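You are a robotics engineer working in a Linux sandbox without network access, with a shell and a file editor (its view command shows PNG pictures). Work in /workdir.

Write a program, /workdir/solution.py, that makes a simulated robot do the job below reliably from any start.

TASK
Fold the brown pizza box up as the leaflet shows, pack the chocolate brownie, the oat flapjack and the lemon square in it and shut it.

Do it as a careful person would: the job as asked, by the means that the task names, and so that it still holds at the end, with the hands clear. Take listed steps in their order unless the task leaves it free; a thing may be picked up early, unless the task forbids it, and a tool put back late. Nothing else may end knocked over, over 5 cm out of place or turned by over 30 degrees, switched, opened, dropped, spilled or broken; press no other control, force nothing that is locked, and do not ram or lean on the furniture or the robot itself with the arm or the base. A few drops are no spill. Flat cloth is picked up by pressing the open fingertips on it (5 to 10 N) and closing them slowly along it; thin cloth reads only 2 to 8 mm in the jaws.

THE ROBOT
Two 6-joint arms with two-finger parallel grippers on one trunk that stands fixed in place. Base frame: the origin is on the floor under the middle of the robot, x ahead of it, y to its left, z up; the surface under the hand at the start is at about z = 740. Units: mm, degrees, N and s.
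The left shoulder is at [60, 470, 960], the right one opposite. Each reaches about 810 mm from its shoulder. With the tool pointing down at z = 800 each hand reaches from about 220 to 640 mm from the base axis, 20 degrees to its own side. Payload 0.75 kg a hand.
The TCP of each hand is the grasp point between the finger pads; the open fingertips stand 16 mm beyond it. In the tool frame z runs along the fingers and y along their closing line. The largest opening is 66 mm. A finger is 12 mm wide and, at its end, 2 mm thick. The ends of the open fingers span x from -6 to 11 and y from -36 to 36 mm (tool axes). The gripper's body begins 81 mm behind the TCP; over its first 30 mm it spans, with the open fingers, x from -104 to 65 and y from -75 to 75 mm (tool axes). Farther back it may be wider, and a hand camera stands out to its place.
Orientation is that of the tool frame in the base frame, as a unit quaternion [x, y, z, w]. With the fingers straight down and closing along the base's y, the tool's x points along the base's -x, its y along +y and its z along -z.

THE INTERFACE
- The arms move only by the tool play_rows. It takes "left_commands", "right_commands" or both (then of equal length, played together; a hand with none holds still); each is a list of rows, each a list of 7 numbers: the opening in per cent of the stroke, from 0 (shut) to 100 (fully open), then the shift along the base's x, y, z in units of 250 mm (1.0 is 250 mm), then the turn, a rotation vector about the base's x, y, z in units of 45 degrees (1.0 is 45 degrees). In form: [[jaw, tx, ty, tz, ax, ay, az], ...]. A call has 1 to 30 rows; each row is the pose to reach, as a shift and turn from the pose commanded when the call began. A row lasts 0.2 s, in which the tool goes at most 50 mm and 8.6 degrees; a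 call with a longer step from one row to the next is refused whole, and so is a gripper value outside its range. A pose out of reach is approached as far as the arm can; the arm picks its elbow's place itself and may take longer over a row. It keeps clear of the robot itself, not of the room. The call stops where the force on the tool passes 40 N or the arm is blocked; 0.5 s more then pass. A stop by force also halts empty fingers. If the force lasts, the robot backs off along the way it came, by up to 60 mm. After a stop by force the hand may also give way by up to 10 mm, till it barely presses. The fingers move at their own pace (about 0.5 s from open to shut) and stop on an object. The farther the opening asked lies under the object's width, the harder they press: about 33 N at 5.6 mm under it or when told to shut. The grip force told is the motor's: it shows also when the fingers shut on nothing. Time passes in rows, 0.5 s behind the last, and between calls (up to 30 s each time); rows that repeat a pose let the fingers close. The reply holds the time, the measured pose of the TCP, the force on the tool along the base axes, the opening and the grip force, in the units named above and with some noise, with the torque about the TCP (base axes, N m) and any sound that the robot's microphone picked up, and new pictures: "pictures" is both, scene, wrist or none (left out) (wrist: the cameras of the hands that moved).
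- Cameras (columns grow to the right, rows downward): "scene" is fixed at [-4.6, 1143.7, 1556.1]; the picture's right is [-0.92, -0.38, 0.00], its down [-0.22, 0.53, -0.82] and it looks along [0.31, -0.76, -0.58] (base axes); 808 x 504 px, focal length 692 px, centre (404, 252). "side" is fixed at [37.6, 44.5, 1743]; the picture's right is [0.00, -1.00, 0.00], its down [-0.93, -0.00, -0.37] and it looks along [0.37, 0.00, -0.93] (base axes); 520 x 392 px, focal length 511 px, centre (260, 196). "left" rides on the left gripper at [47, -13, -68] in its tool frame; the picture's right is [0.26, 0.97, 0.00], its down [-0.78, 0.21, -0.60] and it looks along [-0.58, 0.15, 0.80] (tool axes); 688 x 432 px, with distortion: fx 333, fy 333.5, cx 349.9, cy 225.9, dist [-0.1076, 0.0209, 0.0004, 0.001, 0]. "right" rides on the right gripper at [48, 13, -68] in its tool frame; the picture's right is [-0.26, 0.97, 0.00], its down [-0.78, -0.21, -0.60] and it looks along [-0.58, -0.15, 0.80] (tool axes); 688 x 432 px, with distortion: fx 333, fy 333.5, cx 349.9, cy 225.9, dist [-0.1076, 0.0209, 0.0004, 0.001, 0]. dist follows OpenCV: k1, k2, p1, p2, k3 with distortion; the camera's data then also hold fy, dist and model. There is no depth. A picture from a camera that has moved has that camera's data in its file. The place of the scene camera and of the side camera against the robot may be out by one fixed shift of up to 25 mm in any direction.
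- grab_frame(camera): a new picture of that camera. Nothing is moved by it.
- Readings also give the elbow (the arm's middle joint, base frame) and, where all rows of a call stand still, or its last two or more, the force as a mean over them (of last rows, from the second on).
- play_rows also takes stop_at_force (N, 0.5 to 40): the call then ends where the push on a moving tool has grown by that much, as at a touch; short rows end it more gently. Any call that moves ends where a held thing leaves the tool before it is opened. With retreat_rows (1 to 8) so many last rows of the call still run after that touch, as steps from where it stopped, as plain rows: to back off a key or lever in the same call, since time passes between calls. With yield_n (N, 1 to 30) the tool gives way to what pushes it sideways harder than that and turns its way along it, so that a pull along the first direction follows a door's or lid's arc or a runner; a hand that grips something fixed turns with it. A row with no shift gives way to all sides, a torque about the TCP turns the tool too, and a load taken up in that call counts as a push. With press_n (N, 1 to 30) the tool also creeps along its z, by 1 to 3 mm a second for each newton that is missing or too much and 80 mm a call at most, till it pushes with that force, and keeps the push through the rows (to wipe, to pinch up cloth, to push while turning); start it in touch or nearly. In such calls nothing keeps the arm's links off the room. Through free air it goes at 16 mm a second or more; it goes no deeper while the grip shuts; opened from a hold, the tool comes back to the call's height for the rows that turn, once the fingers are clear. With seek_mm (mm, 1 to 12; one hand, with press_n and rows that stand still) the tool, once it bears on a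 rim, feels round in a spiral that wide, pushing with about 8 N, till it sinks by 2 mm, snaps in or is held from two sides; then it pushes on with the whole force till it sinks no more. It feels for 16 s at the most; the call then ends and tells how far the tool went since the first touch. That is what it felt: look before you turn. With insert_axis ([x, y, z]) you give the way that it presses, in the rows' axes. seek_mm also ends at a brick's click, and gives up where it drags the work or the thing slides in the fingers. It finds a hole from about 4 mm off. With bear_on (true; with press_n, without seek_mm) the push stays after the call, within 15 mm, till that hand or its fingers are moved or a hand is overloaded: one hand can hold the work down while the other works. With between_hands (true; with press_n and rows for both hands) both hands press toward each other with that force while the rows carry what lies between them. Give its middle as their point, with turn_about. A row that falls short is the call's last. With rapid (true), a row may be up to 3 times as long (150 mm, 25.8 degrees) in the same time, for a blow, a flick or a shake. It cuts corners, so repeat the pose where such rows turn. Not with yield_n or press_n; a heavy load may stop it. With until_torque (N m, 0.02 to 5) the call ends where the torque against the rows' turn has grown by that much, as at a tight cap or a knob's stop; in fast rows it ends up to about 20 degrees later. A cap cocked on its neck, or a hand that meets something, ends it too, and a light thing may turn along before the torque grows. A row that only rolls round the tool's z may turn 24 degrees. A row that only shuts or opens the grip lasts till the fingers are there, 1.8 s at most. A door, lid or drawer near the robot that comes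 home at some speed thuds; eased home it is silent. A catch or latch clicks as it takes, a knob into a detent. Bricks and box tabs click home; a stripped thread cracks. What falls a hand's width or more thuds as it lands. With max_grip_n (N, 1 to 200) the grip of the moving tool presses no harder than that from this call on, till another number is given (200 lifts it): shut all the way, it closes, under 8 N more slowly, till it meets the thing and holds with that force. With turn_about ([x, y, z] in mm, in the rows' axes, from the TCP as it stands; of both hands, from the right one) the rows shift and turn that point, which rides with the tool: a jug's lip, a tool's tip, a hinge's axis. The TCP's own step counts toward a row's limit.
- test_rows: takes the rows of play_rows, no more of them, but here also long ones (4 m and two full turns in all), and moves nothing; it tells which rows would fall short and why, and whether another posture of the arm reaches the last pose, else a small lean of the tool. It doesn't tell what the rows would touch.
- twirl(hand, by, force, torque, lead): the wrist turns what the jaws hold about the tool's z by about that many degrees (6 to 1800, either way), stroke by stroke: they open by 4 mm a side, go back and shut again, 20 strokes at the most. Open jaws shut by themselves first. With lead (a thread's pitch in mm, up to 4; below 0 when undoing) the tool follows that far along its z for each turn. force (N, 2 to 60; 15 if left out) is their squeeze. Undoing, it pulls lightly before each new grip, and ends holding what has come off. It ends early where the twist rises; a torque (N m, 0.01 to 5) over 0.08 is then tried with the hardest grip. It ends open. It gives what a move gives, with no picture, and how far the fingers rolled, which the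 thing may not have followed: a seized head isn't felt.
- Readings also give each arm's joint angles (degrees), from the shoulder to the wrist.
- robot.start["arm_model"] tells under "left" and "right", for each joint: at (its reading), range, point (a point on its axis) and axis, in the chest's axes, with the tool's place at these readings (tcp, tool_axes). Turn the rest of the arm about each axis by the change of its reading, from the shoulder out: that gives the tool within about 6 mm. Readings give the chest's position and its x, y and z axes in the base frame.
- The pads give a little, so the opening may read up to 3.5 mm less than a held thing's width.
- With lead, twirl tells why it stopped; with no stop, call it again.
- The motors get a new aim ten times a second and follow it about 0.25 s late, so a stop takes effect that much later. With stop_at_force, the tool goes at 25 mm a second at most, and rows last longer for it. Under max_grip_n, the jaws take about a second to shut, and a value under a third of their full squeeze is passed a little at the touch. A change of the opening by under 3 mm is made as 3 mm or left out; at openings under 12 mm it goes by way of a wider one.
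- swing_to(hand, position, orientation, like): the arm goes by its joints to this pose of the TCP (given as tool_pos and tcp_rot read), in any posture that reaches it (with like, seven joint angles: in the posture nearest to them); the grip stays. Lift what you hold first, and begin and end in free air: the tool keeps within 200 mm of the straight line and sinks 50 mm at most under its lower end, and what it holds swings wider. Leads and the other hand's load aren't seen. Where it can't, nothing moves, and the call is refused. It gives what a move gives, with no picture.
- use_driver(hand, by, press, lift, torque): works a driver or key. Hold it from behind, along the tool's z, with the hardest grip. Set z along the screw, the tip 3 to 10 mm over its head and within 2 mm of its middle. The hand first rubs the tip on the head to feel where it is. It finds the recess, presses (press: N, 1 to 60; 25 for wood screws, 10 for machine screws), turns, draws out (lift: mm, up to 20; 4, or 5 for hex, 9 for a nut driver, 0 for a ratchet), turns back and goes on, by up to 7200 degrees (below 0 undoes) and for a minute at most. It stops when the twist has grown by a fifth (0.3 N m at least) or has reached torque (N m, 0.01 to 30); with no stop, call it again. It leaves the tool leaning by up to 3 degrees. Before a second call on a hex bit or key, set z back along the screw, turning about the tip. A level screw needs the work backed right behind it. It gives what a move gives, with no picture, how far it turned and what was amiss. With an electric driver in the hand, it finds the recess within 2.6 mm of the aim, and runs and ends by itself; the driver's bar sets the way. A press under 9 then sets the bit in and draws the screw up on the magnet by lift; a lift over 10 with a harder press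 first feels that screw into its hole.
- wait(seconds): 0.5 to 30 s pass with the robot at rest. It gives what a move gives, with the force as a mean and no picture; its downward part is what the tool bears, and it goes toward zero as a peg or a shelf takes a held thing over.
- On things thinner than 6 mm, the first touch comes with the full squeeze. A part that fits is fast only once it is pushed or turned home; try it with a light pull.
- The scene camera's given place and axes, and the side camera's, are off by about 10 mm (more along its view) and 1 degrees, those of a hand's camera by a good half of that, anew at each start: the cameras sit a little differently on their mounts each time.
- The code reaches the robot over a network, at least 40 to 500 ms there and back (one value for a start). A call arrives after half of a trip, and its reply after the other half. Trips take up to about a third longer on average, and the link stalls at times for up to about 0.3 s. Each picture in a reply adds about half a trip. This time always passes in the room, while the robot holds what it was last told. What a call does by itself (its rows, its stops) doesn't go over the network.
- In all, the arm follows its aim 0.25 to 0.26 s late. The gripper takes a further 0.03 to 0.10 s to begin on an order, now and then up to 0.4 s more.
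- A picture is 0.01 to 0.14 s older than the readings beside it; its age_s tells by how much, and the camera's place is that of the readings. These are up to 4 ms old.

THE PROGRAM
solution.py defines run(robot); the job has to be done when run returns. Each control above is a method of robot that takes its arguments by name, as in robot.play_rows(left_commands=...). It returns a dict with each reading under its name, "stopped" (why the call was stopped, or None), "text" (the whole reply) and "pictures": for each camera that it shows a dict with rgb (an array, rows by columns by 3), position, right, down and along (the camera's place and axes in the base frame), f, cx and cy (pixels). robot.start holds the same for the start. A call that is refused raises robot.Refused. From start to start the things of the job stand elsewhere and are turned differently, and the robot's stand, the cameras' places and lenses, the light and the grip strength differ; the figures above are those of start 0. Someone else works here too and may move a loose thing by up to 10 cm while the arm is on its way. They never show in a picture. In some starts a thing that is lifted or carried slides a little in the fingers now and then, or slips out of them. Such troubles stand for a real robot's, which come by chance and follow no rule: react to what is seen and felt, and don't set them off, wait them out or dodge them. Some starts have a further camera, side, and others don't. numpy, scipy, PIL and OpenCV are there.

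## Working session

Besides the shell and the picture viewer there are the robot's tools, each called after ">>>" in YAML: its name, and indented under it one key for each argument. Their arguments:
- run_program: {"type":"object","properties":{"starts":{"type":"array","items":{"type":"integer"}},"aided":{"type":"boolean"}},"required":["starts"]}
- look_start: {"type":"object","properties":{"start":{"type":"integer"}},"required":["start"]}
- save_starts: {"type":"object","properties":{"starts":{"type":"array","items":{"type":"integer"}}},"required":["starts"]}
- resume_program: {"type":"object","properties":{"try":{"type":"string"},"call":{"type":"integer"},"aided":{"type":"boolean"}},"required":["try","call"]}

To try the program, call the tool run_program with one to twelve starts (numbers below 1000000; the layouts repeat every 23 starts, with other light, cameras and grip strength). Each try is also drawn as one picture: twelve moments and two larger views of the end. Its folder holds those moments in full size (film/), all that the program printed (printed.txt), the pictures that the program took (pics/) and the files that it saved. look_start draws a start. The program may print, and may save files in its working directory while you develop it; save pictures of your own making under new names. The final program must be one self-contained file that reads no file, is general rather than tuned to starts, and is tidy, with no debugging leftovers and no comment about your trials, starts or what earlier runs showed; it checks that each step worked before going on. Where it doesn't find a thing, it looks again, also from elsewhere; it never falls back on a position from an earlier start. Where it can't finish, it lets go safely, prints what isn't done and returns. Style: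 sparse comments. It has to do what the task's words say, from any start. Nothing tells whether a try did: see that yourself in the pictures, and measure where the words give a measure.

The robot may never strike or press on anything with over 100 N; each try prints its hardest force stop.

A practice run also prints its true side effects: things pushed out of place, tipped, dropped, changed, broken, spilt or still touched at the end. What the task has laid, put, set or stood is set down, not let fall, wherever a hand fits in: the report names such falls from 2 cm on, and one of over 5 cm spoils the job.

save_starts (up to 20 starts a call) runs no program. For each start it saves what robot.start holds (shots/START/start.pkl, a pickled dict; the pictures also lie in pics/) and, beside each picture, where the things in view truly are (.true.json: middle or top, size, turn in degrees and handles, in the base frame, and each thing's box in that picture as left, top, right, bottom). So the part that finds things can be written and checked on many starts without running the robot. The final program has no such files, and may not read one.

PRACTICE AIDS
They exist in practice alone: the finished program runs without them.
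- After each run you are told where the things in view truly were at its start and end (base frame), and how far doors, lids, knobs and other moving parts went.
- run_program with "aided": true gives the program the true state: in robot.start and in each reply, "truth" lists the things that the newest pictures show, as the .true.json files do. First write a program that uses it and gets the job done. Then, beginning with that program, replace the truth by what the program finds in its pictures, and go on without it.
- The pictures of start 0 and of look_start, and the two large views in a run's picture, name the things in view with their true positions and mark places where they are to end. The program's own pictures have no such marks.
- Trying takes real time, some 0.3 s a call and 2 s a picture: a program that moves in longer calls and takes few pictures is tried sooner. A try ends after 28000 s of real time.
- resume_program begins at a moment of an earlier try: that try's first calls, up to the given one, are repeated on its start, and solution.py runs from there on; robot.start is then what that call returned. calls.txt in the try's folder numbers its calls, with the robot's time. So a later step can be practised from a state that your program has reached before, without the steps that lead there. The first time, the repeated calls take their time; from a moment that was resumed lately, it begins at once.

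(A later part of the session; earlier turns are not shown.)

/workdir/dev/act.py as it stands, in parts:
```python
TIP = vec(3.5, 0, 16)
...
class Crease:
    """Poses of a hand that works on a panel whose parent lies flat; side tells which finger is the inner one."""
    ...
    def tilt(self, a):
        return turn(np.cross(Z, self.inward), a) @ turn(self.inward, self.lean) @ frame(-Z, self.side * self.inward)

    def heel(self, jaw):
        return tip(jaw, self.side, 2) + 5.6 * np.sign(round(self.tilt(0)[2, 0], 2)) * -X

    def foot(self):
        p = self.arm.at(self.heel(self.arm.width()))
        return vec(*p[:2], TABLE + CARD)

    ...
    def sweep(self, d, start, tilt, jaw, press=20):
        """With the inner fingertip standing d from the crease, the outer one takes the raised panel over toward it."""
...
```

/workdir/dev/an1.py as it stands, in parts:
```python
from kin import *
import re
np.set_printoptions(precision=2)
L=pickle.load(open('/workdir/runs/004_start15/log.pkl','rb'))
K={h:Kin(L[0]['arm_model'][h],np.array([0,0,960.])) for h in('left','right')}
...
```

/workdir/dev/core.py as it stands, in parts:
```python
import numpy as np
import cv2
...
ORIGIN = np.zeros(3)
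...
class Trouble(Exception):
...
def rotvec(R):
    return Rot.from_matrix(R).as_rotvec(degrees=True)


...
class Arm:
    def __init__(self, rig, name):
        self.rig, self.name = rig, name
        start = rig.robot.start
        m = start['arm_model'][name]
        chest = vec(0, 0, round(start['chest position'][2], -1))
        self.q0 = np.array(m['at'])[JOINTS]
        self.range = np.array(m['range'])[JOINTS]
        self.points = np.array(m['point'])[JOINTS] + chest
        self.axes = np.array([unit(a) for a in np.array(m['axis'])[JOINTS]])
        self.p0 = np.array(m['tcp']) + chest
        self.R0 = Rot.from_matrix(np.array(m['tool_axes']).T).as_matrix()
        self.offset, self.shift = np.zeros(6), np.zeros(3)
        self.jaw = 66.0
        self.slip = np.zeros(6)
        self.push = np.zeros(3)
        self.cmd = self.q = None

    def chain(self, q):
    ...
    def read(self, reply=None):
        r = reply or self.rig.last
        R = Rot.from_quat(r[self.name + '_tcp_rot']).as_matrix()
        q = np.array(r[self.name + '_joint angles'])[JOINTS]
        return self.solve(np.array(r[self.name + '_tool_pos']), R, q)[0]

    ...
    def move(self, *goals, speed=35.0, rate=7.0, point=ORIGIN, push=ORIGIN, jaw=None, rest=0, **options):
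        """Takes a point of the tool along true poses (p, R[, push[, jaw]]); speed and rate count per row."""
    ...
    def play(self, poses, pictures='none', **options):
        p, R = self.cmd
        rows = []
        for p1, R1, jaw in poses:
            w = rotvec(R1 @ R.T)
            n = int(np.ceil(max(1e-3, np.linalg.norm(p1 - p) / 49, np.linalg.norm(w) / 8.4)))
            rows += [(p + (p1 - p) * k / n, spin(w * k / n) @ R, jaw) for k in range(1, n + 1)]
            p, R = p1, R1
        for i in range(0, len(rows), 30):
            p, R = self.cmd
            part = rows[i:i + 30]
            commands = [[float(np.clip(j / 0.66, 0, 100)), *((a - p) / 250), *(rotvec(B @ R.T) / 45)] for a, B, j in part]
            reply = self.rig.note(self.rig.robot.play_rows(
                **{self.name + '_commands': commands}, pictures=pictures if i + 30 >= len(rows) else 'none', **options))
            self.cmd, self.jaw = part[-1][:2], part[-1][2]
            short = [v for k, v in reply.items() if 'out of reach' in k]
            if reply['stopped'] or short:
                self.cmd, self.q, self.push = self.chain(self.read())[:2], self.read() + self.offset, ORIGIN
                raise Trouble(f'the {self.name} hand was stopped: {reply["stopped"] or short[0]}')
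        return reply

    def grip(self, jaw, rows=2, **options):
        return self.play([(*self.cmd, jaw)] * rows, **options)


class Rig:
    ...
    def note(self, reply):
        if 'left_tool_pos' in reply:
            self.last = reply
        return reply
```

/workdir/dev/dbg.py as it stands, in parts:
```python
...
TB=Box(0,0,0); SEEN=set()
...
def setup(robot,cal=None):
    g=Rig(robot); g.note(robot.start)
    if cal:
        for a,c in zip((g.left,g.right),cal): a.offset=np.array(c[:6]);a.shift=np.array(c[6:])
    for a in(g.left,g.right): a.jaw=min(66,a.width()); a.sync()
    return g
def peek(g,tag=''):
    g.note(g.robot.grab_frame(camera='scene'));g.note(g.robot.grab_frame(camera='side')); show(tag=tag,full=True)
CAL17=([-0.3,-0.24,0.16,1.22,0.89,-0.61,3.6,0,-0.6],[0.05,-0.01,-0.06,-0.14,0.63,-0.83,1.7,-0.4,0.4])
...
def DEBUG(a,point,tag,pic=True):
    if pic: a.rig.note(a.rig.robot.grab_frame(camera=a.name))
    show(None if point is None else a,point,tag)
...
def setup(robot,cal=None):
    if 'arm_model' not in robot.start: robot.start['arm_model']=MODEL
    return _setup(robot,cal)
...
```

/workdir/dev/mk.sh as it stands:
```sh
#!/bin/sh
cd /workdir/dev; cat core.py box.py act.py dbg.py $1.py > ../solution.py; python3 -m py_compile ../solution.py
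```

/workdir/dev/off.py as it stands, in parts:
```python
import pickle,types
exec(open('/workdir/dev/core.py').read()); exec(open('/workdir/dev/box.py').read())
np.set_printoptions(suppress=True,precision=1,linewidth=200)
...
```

>>> resume_program:
  try: "027_start17"
  call: 258
  aided: true

```text
start 17: the program ran to its end; ended at 482 s after 24 calls; force stops 0; side effects: bake box is still touched; bake box front is still touched; bake box inner is still touched; picture: runs/028_start17/film.png
truly, at the start (base frame, mm): brown pizza box middle [465.0, 60.0, 741.0], turned -6.0 degrees; chocolate brownie middle [407.0, -283.0, 758.0], turned -52.0 degrees; brown pizza box inside top [465.0, 62.0, 743.0], turned -6.0 degrees; oat flapjack middle [476.0, -241.0, 757.0], turned -62.0 degrees; lemon square middle [544.0, -199.0, 757.0], turned -55.0 degrees; brown pizza box left side middle [357.0, 70.0, 741.0], turned to 0.0 degrees (shut 90.0, open 0.0); white serving board middle [476.0, -241.0, 744.0], turned -58.0 degrees; brown pizza box inner wall middle [449.0, -107.0, 741.0], turned to 0.0 degrees (shut 90.0, open 0.0); brown pizza box left back ear middle [368.0, 183.0, 741.0], turned to 0.0 degrees (shut 90.0, open 0.0); brown pizza box wall top middle [451.0, -80.0, 741.0], turned to -0.0 degrees (shut 90.0, open 0.0); brown pizza box left front ear middle [346.0, -44.0, 741.0], turned to -0.0 degrees (shut 90.0, open 0.0); brown pizza box front wall middle [454.0, -53.0, 741.0], turned to -0.0 degrees (shut 90.0, open 0.0); brown pizza box back wall middle [476.0, 173.0, 741.0], turned to -0.0 degrees (shut 90.0, open 0.0); brown pizza box left lid wing middle [389.0, 293.0, 741.0], turned to 0.0 degrees (shut 90.0, open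 0.0); brown pizza box right front ear middle [561.0, -65.0, 741.0], turned to -0.0 degrees (shut 90.0, open 0.0); brown pizza box lid middle [486.0, 280.0, 741.0], turned to 0.0 degrees (shut 90.0, open 0.0)
truly, at the end (base frame, mm): brown pizza box middle [382.0, 114.0, 741.0], turned 0.0 degrees; chocolate brownie middle [407.0, -283.0, 758.0], turned -52.0 degrees; brown pizza box inside top [382.0, 116.0, 743.0], turned 0.0 degrees; oat flapjack middle [476.0, -241.0, 757.0], turned -62.0 degrees; lemon square middle [544.0, -199.0, 757.0], turned -55.0 degrees; brown pizza box inner wall middle [382.0, 41.0, 765.0], turned to 3.9 degrees (shut 90.0, open 0.0); brown pizza box front wall middle [382.0, 24.0, 766.0], turned to 87.9 degrees (shut 90.0, open 0.0); brown pizza box wall top middle [382.0, 25.0, 787.0], turned to 143.7 degrees (shut 90.0, open 0.0); brown pizza box back wall middle [381.0, 227.0, 741.0], turned to 0.0 degrees (shut 90.0, open 0.0); brown pizza box right back ear middle [454.0, 209.0, 775.0], turned to 71.2 degrees (shut 90.0, open 0.0); brown pizza box left front ear middle [294.0, 56.0, 766.0], turned to 165.4 degrees (shut 90.0, open 0.0); brown pizza box right side middle [477.0, 115.0, 763.0], turned to 62.2 degrees (shut 90.0, open 0.0); brown pizza box left back ear middle [310.0, 205.0, 775.0], turned to 76.9 degrees (shut 90.0, open 0.0); brown pizza box right front ear middle [471.0, 57.0, 766.0], turned to 165.1 degrees (shut 90.0, open 0.0); brown pizza box left side middle [287.0, 113.0, 763.0], turned to 63.1 degrees (shut 90.0, open 0.0); brown pizza box lid middle [380.0, 335.0, 741.0], turned to -0.0 degrees (shut 90.0, open 0.0)
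truly, parts that move: brown pizza box left side turns from 90 (shut) to 0 (open) degrees: 0 at the start, 0 to 89.9 on the way, 63.1 at the end; brown pizza box inner wall turns from 90 (shut) to 0 (open) degrees: 0 at the start, 0 to 11.1 on the way, 3.9 at the end; brown pizza box left back ear turns from 90 (shut) to 0 (open) degrees: 0 at the start, 0 to 76.9 on the way, 76.9 at the end; brown pizza box wall top turns from 90 (shut) to 0 (open) degrees: -0 at the start, -0 to 143.7 on the way, 143.7 at the end; brown pizza box left front ear turns from 90 (shut) to 0 (open) degrees: -0 at the start, -0 to 166.7 on the way, 165.4 at the end; brown pizza box front wall turns from 90 (shut) to 0 (open) degrees: -0 at the start, -0 to 89.5 on the way, 87.9 at the end; brown pizza box back wall turns from 90 (shut) to 0 (open) degrees: -0 at the start, -0.3 to -0 on the way, 0 at the end; brown pizza box left lid wing turns from 90 (shut) to 0 (open) degrees: 0 at the start, 0 to 0.1 on the way, 0.1 at the end
4  box 379,115,1 LS=68 RS=67 FW=28 WT=67 IW=1 LFE=76 RFE=73 LBE=77 RBE=74
10 roll r[-13 -99  62] F[-5 -7  5] w60/0 box 381,114,0 FW=35 WT=98 IW=3 LFE=80 RFE=80 RBE=72
12 roll r[-13 -81  50] F[-5 -9 11] w43/2 LS=78 FW=46 WT=112 IW=5 LFE=135 RFE=124
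14 roll r[-14 -75  41] F[ -5 -10   4] w40/1 LS=66 RS=63 FW=52 WT=122 IW=6 LFE=137 RFE=135
16 roll r[-15 -65  26] F[ -5 -16   6] w34/3 box 382,114,0 LS=64 FW=72 WT=131 LFE=156 RFE=156
18 roll r[-14 -63  15] F[ -9 -18   8] w29/4 FW=88 WT=137 IW=7 LFE=167 RFE=166
20 roll r[-14 -66  15] F[-10 -21   6] w26/32 RS=62 FW=90 WT=142 IW=4
22 roll r[-14 -67  15] F[10 16 -3] w25/31 FW=88 WT=144 LFE=165 RFE=165
24  box 382,114,0 LS=63 RS=62 FW=88 WT=144 IW=4 LFE=165 RFE=165 LBE=77 RBE=71
```

```bash
cd /workdir; cat > dev/e18.py <<'EOF'
@guard
def run(robot):
    g=setup(robot,CAL17); L,R=g.left,g.right; peek(g)
    c=Crease(L,TB,'left side',(0,40,-40),48)
    rock=c.rock
    for wait in(0,0,0,1,4):
        n=[0]
        def rk(p,path,**o):
            rock(p,path,**o)
            if o.get('rest'):
                for _ in range(wait): g.note(robot.wait(seconds=30))
        c.rock=rk
        c.sweep(42,68,38,22,press=18); DEBUG(L,None,f'wait {wait} rest {TB.angle["left side"]}'); print(TB.angle['left side'])
EOF
dev/mk.sh e18
```

```text
(no output)
```

>>> resume_program:
  try: "018_start17"
  call: 115
  aided: true

```text
start 17: the program ran to its end; ended at 261 s after 26 calls; force stops 0; side effects: bake box left side is still touched; picture: runs/029_start17/film.png
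truly, at the start (base frame, mm): brown pizza box middle [465.0, 60.0, 741.0], turned -6.0 degrees; chocolate brownie middle [407.0, -283.0, 758.0], turned -52.0 degrees; brown pizza box inside top [465.0, 62.0, 743.0], turned -6.0 degrees; oat flapjack middle [476.0, -241.0, 757.0], turned -62.0 degrees; lemon square middle [544.0, -199.0, 757.0], turned -55.0 degrees; brown pizza box left side middle [357.0, 70.0, 741.0], turned to 0.0 degrees (shut 90.0, open 0.0); white serving board middle [476.0, -241.0, 744.0], turned -58.0 degrees; brown pizza box inner wall middle [449.0, -107.0, 741.0], turned to 0.0 degrees (shut 90.0, open 0.0); brown pizza box left back ear middle [368.0, 183.0, 741.0], turned to 0.0 degrees (shut 90.0, open 0.0); brown pizza box wall top middle [451.0, -80.0, 741.0], turned to -0.0 degrees (shut 90.0, open 0.0); brown pizza box left front ear middle [346.0, -44.0, 741.0], turned to -0.0 degrees (shut 90.0, open 0.0); brown pizza box front wall middle [454.0, -53.0, 741.0], turned to -0.0 degrees (shut 90.0, open 0.0); brown pizza box back wall middle [476.0, 173.0, 741.0], turned to -0.0 degrees (shut 90.0, open 0.0); brown pizza box left lid wing middle [389.0, 293.0, 741.0], turned to 0.0 degrees (shut 90.0, open 0.0); brown pizza box right front ear middle [561.0, -65.0, 741.0], turned to -0.0 degrees (shut 90.0, open 0.0); brown pizza box lid middle [486.0, 280.0, 741.0], turned to 0.0 degrees (shut 90.0, open 0.0)
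truly, at the end (base frame, mm): brown pizza box middle [404.0, 134.0, 741.0], turned 1.0 degrees; chocolate brownie middle [407.0, -283.0, 758.0], turned -52.0 degrees; brown pizza box inside top [403.0, 135.0, 743.0], turned 1.0 degrees; oat flapjack middle [476.0, -241.0, 757.0], turned -62.0 degrees; lemon square middle [544.0, -199.0, 757.0], turned -55.0 degrees; brown pizza box left side middle [338.0, 133.0, 757.0], turned to 140.8 degrees (shut 90.0, open 0.0); brown pizza box left back ear middle [332.0, 244.0, 762.0], turned to -15.5 degrees (shut 90.0, open 0.0); brown pizza box back wall middle [402.0, 247.0, 742.0], turned to 0.0 degrees (shut 90.0, open 0.0); brown pizza box right side middle [497.0, 135.0, 764.0], turned to 66.6 degrees (shut 90.0, open 0.0); brown pizza box right back ear middle [495.0, 247.0, 764.0], turned to 0.3 degrees (shut 90.0, open 0.0); brown pizza box left front ear middle [335.0, 19.0, 763.0], turned to -15.6 degrees (shut 90.0, open 0.0); brown pizza box front wall middle [405.0, 20.0, 742.0], turned to 0.3 degrees (shut 90.0, open 0.0); brown pizza box lid middle [401.0, 355.0, 742.0], turned to -0.0 degrees (shut 90.0, open 0.0); brown pizza box left lid wing middle [303.0, 357.0, 742.0], turned to 0.1 degrees (shut 90.0, open 0.0); brown pizza box wall top middle [405.0, -7.0, 742.0], turned to -0.0 degrees (shut 90.0, open 0.0); brown pizza box right front ear middle [498.0, 20.0, 764.0], turned to 0.3 degrees (shut 90.0, open 0.0)
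truly, parts that move: brown pizza box left side turns from 90 (shut) to 0 (open) degrees: 0 at the start, 0 to 142.8 on the way, 140.8 at the end; brown pizza box inner wall turns from 90 (shut) to 0 (open) degrees: 0 at the start, 0 to 0 on the way, -0 at the end; brown pizza box left back ear turns from 90 (shut) to 0 (open) degrees: 0 at the start, -16.8 to 0.1 on the way, -15.5 at the end; brown pizza box wall top turns from 90 (shut) to 0 (open) degrees: -0 at the start, -0 to -0 on the way, -0 at the end; brown pizza box left front ear turns from 90 (shut) to 0 (open) degrees: -0 at the start, -16.9 to 0.1 on the way, -15.6 at the end; brown pizza box front wall turns from 90 (shut) to 0 (open) degrees: -0 at the start, -0 to 0.3 on the way, 0.3 at the end; brown pizza box back wall turns from 90 (shut) to 0 (open) degrees: -0 at the start, -0 to -0 on the way, 0 at the end; brown pizza box left lid wing turns from 90 (shut) to 0 (open) degrees: 0 at the start, 0 to 0.1 on the way, 0.1 at the end
4  box 379,140,1 LS=68 RS=67
left side 20 40 0 -1
9 swept l[-47  40   3] F[-10   7  28] w20/10 LS=142 LFE=-10 LBE=-10
11 wait 0 rest 75.5 box 387,138,1 LS=76 LFE=0 LBE=0
75.5
15 swept l[-47  41   3] F[-9  8 26] w21/8 LS=143 LFE=-17 LBE=-17
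17 wait 0 rest 79.3 box 394,136,1 LS=79 LFE=-3 LBE=-3
79.3
21 swept l[-48  41   3] F[-13  10  28] w20/2 LS=141 LFE=-14 LBE=-14
23 wait 0 rest 80.5 box 404,134,1 LS=80 LFE=-4 LBE=-4
80.5
TROUBLE the left hand was stopped: stopped in row 21 (left hand): the held thing left the tool; the commanded pose is now the measured one
```

```bash
cd /workdir; python3 - <<'EOF'
s=open('dev/core.py').read()
a=s.index("        for i in range(0, len(rows), 30):"); b=s.index("    def grip(")
s=s[:a]+'''        while rows:
            p, R = self.cmd
            part = rows[:30]
            commands = [[float(np.clip(j / 0.66, 0, 100)), *((a - p) / 250), *(rotvec(B @ R.T) / 45)] for a, B, j in part]
            reply = self.rig.note(self.rig.robot.play_rows(
                **{self.name + '_commands': commands}, pictures=pictures if len(rows) <= 30 else 'none', **options))
            self.cmd, self.jaw, stop = part[-1][:2], part[-1][2], reply['stopped']
            if stop and 'left the tool' in stop and not self.laden:
                self.cmd = self.chain(self.read())[:2]
                return self.play(rows[int(re.search(r'row (\\d+)', stop)[1]) - 1:], pictures, **options)
            short = [v for k, v in reply.items() if 'out of reach' in k]
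            if stop or short:
                self.cmd, self.q, self.push = self.chain(self.read())[:2], self.read() + self.offset, ORIGIN
                raise Trouble(f'the {self.name} hand was stopped: {stop or short[0]}')
            rows = rows[30:]
        return reply

'''+s[b:]
s=s.replace("import numpy as np","import re\n\nimport numpy as np").replace("        self.jaw = 66.0\n","        self.jaw, self.laden = 66.0, False\n")
open('dev/core.py','w').write(s)
EOF
cat > dev/e18.py <<'EOF'
@guard
def run(robot):
    g=setup(robot,CAL17); L,R=g.left,g.right; peek(g)
    c=Crease(L,TB,'left side',(0,40,-40),48)
    for wait,tilt,reps in((0,42,1),(30,42,1),(60,42,1),(120,42,1),(0,42,5),(0,42,5)):
        L.move((TB(-94,c.along,14),c.tilt(0)),point=TIP,jaw=44,speed=15)
        L.move((TB(-84,c.along,5),None,ORIGIN,0),point=TIP,speed=3,max_grip_n=200,rest=2)
        p=c.foot()
        for r in range(reps):
            L.move((p,c.tilt(tilt)),point=c.heel(3),rate=4,push=-7*Z)
            for _ in range(wait//30): g.note(robot.wait(seconds=30))
            if r==reps-1: DEBUG(L,TIP,'deep')
            L.move((p,c.tilt(0)),point=c.heel(3),rate=5,push=-4*Z)
        L.move((p-12*c.inward+6*Z,None,ORIGIN,50),point=TIP,speed=12,rest=3); DEBUG(L,None,f'wait {wait} reps {reps}'); print(TB.angle['left side'])
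    g.note(robot.wait(seconds=30));g.note(robot.wait(seconds=30));DEBUG(L,None,'later'); print(TB.angle['left side'])
EOF
dev/mk.sh e18
```

```text
(no output)
```

>>> resume_program:
  try: "018_start17"
  call: 115
  aided: true

```text
start 17: the program ran to its end; ended at 597 s after 73 calls; force stops 0; side effects: none; picture: runs/030_start17/film.png
truly, at the start (base frame, mm): brown pizza box middle [465.0, 60.0, 741.0], turned -6.0 degrees; chocolate brownie middle [407.0, -283.0, 758.0], turned -52.0 degrees; brown pizza box inside top [465.0, 62.0, 743.0], turned -6.0 degrees; oat flapjack middle [476.0, -241.0, 757.0], turned -62.0 degrees; lemon square middle [544.0, -199.0, 757.0], turned -55.0 degrees; brown pizza box left side middle [357.0, 70.0, 741.0], turned to 0.0 degrees (shut 90.0, open 0.0); white serving board middle [476.0, -241.0, 744.0], turned -58.0 degrees; brown pizza box inner wall middle [449.0, -107.0, 741.0], turned to 0.0 degrees (shut 90.0, open 0.0); brown pizza box left back ear middle [368.0, 183.0, 741.0], turned to 0.0 degrees (shut 90.0, open 0.0); brown pizza box wall top middle [451.0, -80.0, 741.0], turned to -0.0 degrees (shut 90.0, open 0.0); brown pizza box left front ear middle [346.0, -44.0, 741.0], turned to -0.0 degrees (shut 90.0, open 0.0); brown pizza box front wall middle [454.0, -53.0, 741.0], turned to -0.0 degrees (shut 90.0, open 0.0); brown pizza box back wall middle [476.0, 173.0, 741.0], turned to -0.0 degrees (shut 90.0, open 0.0); brown pizza box left lid wing middle [389.0, 293.0, 741.0], turned to 0.0 degrees (shut 90.0, open 0.0); brown pizza box right front ear middle [561.0, -65.0, 741.0], turned to -0.0 degrees (shut 90.0, open 0.0); brown pizza box lid middle [486.0, 280.0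, 741.0], turned to 0.0 degrees (shut 90.0, open 0.0)
truly, at the end (base frame, mm): brown pizza box middle [374.0, 123.0, 742.0], turned 1.0 degrees; chocolate brownie middle [407.0, -283.0, 758.0], turned -52.0 degrees; brown pizza box inside top [374.0, 125.0, 743.0], turned 1.0 degrees; oat flapjack middle [476.0, -241.0, 757.0], turned -62.0 degrees; lemon square middle [544.0, -199.0, 757.0], turned -55.0 degrees; brown pizza box left side middle [285.0, 121.0, 765.0], turned to 78.3 degrees (shut 90.0, open 0.0); brown pizza box left back ear middle [282.0, 234.0, 765.0], turned to 0.0 degrees (shut 90.0, open 0.0); brown pizza box back wall middle [371.0, 236.0, 742.0], turned to 0.0 degrees (shut 90.0, open 0.0); brown pizza box left front ear middle [287.0, 6.0, 765.0], turned to -0.2 degrees (shut 90.0, open 0.0); brown pizza box left lid wing middle [271.0, 345.0, 742.0], turned to 0.0 degrees (shut 90.0, open 0.0); brown pizza box front wall middle [376.0, 10.0, 742.0], turned to 0.0 degrees (shut 90.0, open 0.0); brown pizza box right side middle [467.0, 125.0, 764.0], turned to 66.4 degrees (shut 90.0, open 0.0); brown pizza box lid middle [369.0, 344.0, 742.0], turned to -0.0 degrees (shut 90.0, open 0.0); brown pizza box right back ear middle [465.0, 238.0, 764.0], turned to 0.3 degrees (shut 90.0, open 0.0); brown pizza box wall top middle [377.0, -18.0, 742.0], turned to -0.0 degrees (shut 90.0, open 0.0); brown pizza box inner wall middle [377.0, -45.0, 742.0], turned to 0.0 degrees (shut 90.0, open 0.0)
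truly, parts that move: brown pizza box left side turns from 90 (shut) to 0 (open) degrees: 0 at the start, 0 to 131.7 on the way, 78.3 at the end; brown pizza box inner wall turns from 90 (shut) to 0 (open) degrees: 0 at the start, 0 to 0 on the way, 0 at the end; brown pizza box left back ear turns from 90 (shut) to 0 (open) degrees: 0 at the start, 0 to 0 on the way, 0 at the end; brown pizza box wall top turns from 90 (shut) to 0 (open) degrees: -0 at the start, -0 to -0 on the way, -0 at the end; brown pizza box left front ear turns from 90 (shut) to 0 (open) degrees: -0 at the start, -0.2 to -0 on the way, -0.2 at the end; brown pizza box front wall turns from 90 (shut) to 0 (open) degrees: -0 at the start, -0 to -0 on the way, 0 at the end; brown pizza box back wall turns from 90 (shut) to 0 (open) degrees: -0 at the start, -0 to -0 on the way, 0 at the end; brown pizza box left lid wing turns from 90 (shut) to 0 (open) degrees: 0 at the start, 0 to 0.1 on the way, 0 at the end
4  box 379,140,1 LS=68 RS=67
left side 20 40 0 -1
9 deep l[-80  40   7] F[-3  5 15] w2/15 box 378,138,1 LS=130
12 wait 0 reps 1 LS=71
70.9
17 deep l[-80  41   6] F[ 1  0 12] w2/17 box 378,135,1 LS=131
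20 wait 30 reps 1 box 377,135,1 LS=78
77.7
26 deep l[-79  41   6] F[ 1  2 12] w2/33 box 376,132,1 LS=132
29 wait 60 reps 1 LS=78
78.3
37 deep l[-80  41   6] F[ 1  1 11] w2/33 box 375,130,1 LS=132
40 wait 120 reps 1 box 375,129,1 LS=78
78.3
52 deep l[-80  41   6] F[-3  2 14] w2/33 box 375,126,1 LS=131
55 wait 0 reps 5 LS=78
78.3
67 deep l[-80  41   7] F[-2  2 13] w2/34 box 374,123,1 LS=131
70 wait 0 reps 5 LS=78
78.3
73 later
78.3
```

```bash
cd /workdir; ls; ls dev; cat dev/mk.sh; cat dev/core.py
```

```text
__pycache__
dev
pics
runs
shots
solution.py
start0
tmp
act.py
an1.py
an2.py
an3.py
an4.py
an5.py
an6.py
base0.py
box.py
core.py
dbg.py
e1.py
e10.py
e11.py
e12.py
e13.py
e14.py
e15.py
e16.py
e17.py
e18.py
e2.py
e3.py
e4.py
e5.py
e6.py
e7.py
e8.py
e9.py
k1.py
kin.py
mk.sh
mont.py
off.py
pl1.py
pnp0.py
templ.py
top.py
util.py
#!/bin/sh
cd /workdir/dev; cat core.py box.py act.py dbg.py $1.py > ../solution.py; python3 -m py_compile ../solution.py
import re

import numpy as np
import cv2
from scipy.spatial.transform import Rotation as Rot

X, Y, Z = np.eye(3)
ORIGIN = np.zeros(3)
TABLE = 740.0
JOINTS = [0, 1, 3, 4, 5, 6]
STIFF = np.array([1.2, 4.6, 6.0, 1.2, 2.0, 0.5])


class Trouble(Exception):
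    pass


def vec(*a):
    return np.array(a, float)


def unit(v):
    return np.asarray(v, float) / np.linalg.norm(v)


def spin(w):
    return cv2.Rodrigues(np.radians(np.asarray(w, float)))[0]


def turn(axis, deg):
    return spin(unit(axis) * deg)


def rotvec(R):
    return Rot.from_matrix(R).as_rotvec(degrees=True)


def frame(z, y):
    z = unit(z)
    y = unit(y - z * (y @ z))
    return np.c_[np.cross(y, z), y, z]


class Arm:
    def __init__(self, rig, name):
        self.rig, self.name = rig, name
        start = rig.robot.start
        m = start['arm_model'][name]
        chest = vec(0, 0, round(start['chest position'][2], -1))
        self.q0 = np.array(m['at'])[JOINTS]
        self.range = np.array(m['range'])[JOINTS]
        self.points = np.array(m['point'])[JOINTS] + chest
        self.axes = np.array([unit(a) for a in np.array(m['axis'])[JOINTS]])
        self.p0 = np.array(m['tcp']) + chest
        self.R0 = Rot.from_matrix(np.array(m['tool_axes']).T).as_matrix()
        self.offset, self.shift = np.zeros(6), np.zeros(3)
        self.jaw, self.laden = 66.0, False
        self.slip = np.zeros(6)
        self.push = np.zeros(3)
        self.cmd = self.q = None

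    def chain(self, q):
        R, t = np.eye(3), np.zeros(3)
        P, A = np.zeros((6, 3)), np.zeros((6, 3))
        for i in range(6):
            P[i], A[i] = R @ self.points[i] + t, R @ self.axes[i]
            Q = spin(A[i] * (q[i] - self.q0[i]))
            R, t = Q @ R, Q @ (t - P[i]) + P[i]
        return R @ self.p0 + t, R @ self.R0, P, A

    def solve(self, p, R, q):
        q = np.array(q, float)
        for _ in range(30):
            p1, R1, P, A = self.chain(q)
            e = np.r_[p - p1, 3.5 * rotvec(R @ R1.T)]
            if np.abs(e).max() < 0.02:
                break
            J = np.r_[np.cross(A, p1 - P).T * np.pi / 180, 3.5 * A.T]
            d = J.T @ np.linalg.solve(J @ J.T + 0.002 * np.eye(6), e)
            q = np.clip(q + d * min(1, 25 / np.abs(d).max()), *self.range.T)
        return q, np.linalg.norm(e)

    def read(self, reply=None):
        r = reply or self.rig.last
        R = Rot.from_quat(r[self.name + '_tcp_rot']).as_matrix()
        q = np.array(r[self.name + '_joint angles'])[JOINTS]
        return self.solve(np.array(r[self.name + '_tool_pos']), R, q)[0]

    def pose(self):
        p, R, _, _ = self.chain(self.read() + self.offset)
        return p + self.shift, R

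    def at(self, point):
        p, R = self.pose()
        return p + R @ point

    def width(self):
        return self.rig.last[self.name + '_grip_width']

    def squeeze(self):
        return self.rig.last[self.name + '_grasp_force']

    def lead(self, q, slip, push):
        """How far the motors' aims must lie beyond the joints, against weight, friction and a push."""
        p, R, P, A = self.chain(q)
        mass = p - 110 * R[:, 2]
        sag = np.zeros(6)
        sag[1] = (np.cross(A[1], mass - P[1])[2] + np.cross(A[1], P[2] - P[1])[2]) / 800
        sag[2] = np.cross(A[2], mass - P[2])[2] / 600
        friction = vec(0.14, 0.05 + 0.75 * abs(sag[1]), 0.37, 0.2, 0.2, 0.17)
        return sag + friction * slip + self.strain(q, push)

    def strain(self, q, push):
        p, R, P, A = self.chain(q)
        return np.cross(A, p + 16 * R[:, 2] - P) @ push / 1000 / STIFF

    def sync(self):
        """Makes the commanded pose a known one."""
        p, R, _, _ = self.chain(self.read())
        p = p + 8 * Z
        self.rig.note(self.rig.robot.swing_to(hand=self.name, position=list(p), orientation=list(Rot.from_matrix(R).as_quat())))
        self.cmd, self.q = (p, R), self.read() + self.offset
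        self.slip, self.push = np.zeros(6), np.zeros(3)

    def aim(self, point=ORIGIN):
        p, R, _, _ = self.chain(self.q)
        return p + self.shift + R @ point, R

    def posture(self, p, R):
        """The joints for a pose, with the elbow up and the wrist not flipped; None if there are none."""
        p = p - self.shift
        d = p - 200 * R[:, 2] - self.points[1]
        if np.linalg.norm(d) > 603:
            return None
        q = vec(-np.degrees(np.arctan2(d[1], d[0])), 20, 70, 0, 70, 0)
        S = self.chain(q)[1].T @ R
        q[5] = (np.degrees(np.arctan2(S[0, 1] - S[1, 0], S[0, 0] + S[1, 1])) + 180) % 360 - 180
        q, miss = self.solve(p, R, q)
        return q if miss < 0.5 and q[4] > 0 else None

    def ease(self, poses):
        """The least room, in degrees, that the joints have along these poses; below 0 if the arm can't follow."""
        q = self.posture(*poses[0])
        if q is None:
            return -1
        room = 90
        for p, R in poses:
            q1, miss = self.solve(p - self.shift, R, q)
            if miss > 0.5 or np.abs(q1 - q).max() > 70:
                return -1
            q = q1
            room = min(room, *(q - self.range[:, 0] - 3), *(self.range[:, 1] - q - 3), 2 * q[4] - 16)
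        return room

    def go(self, p, R, point=ORIGIN, jaw=None, **options):
        """Goes by the joints, through free air."""
        q = self.posture(p - R @ point, R)
        if q is None:
            raise Trouble(f'the {self.name} hand cannot reach {p.round()}')
        n = int(np.abs((q - self.q) / (4, 4, 5, 7, 6, 7.5)).max()) + 2
        steps = [(self.q + (q - self.q) * t, ORIGIN, self.jaw if jaw is None else jaw) for t in np.arange(1, n + 1) / n]
        return self.follow(steps, **options)

    def move(self, *goals, speed=35.0, rate=7.0, point=ORIGIN, push=ORIGIN, jaw=None, rest=0, **options):
        """Takes a point of the tool along true poses (p, R[, push[, jaw]]); speed and rate count per row."""
        (p, R), f, q = self.aim(point), self.push, self.q
        jaw = self.jaw if jaw is None else jaw
        steps = []
        for goal in goals:
            p1, R1 = goal[0], R if goal[1] is None else goal[1]
            f1 = goal[2] if len(goal) > 2 else push
            j0, jaw = jaw, goal[3] if len(goal) > 3 else jaw
            w = rotvec(R1 @ R.T)
            n = int(np.ceil(max(1e-3, np.linalg.norm(p1 - p) / speed, np.linalg.norm(w) / rate, np.linalg.norm(f1 - f) / 3)))
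            for t in np.arange(1, n + 1) / n:
                Rt = spin(w * t) @ R
                q, miss = self.solve(p + (p1 - p) * t - Rt @ point - self.shift, Rt, q)
                if miss > 2:
                    raise Trouble(f'the {self.name} hand cannot reach {p1.round()}')
                steps.append((q, f + (f1 - f) * t, j0 + (jaw - j0) * t))
            p, R, f = p1, R1, f1
        return self.follow(steps + steps[-1:] * rest, **options)

    def follow(self, steps, **options):
        poses = []
        for q, push, jaw in steps:
            self.slip = np.clip(self.slip + (q - self.q + self.strain(q, push - self.push)) / 0.15, -1, 1)
            self.q, self.push = q, push
            poses.append((*self.chain(q - self.offset + self.lead(q, self.slip, self.push))[:2], jaw))
        return self.play(poses, **options)

    def play(self, poses, pictures='none', **options):
        p, R = self.cmd
        rows = []
        for p1, R1, jaw in poses:
            w = rotvec(R1 @ R.T)
            n = int(np.ceil(max(1e-3, np.linalg.norm(p1 - p) / 49, np.linalg.norm(w) / 8.4)))
            rows += [(p + (p1 - p) * k / n, spin(w * k / n) @ R, jaw) for k in range(1, n + 1)]
            p, R = p1, R1
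        while rows:
            p, R = self.cmd
            part = rows[:30]
            commands = [[float(np.clip(j / 0.66, 0, 100)), *((a - p) / 250), *(rotvec(B @ R.T) / 45)] for a, B, j in part]
            reply = self.rig.note(self.rig.robot.play_rows(
                **{self.name + '_commands': commands}, pictures=pictures if len(rows) <= 30 else 'none', **options))
            self.cmd, self.jaw, stop = part[-1][:2], part[-1][2], reply['stopped']
            if stop and 'left the tool' in stop and not self.laden:
                self.cmd = self.chain(self.read())[:2]
                return self.play(rows[int(re.search(r'row (\d+)', stop)[1]) - 1:], pictures, **options)
            short = [v for k, v in reply.items() if 'out of reach' in k]
            if stop or short:
                self.cmd, self.q, self.push = self.chain(self.read())[:2], self.read() + self.offset, ORIGIN
                raise Trouble(f'the {self.name} hand was stopped: {stop or short[0]}')
            rows = rows[30:]
        return reply

    def grip(self, jaw, rows=2, **options):
        return self.play([(*self.cmd, jaw)] * rows, **options)


class Rig:
    def __init__(self, robot):
        self.robot, self.last = robot, robot.start
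        self.left, self.right = Arm(self, 'left'), Arm(self, 'right')

    def note(self, reply):
        if 'left_tool_pos' in reply:
            self.last = reply
        return reply
```

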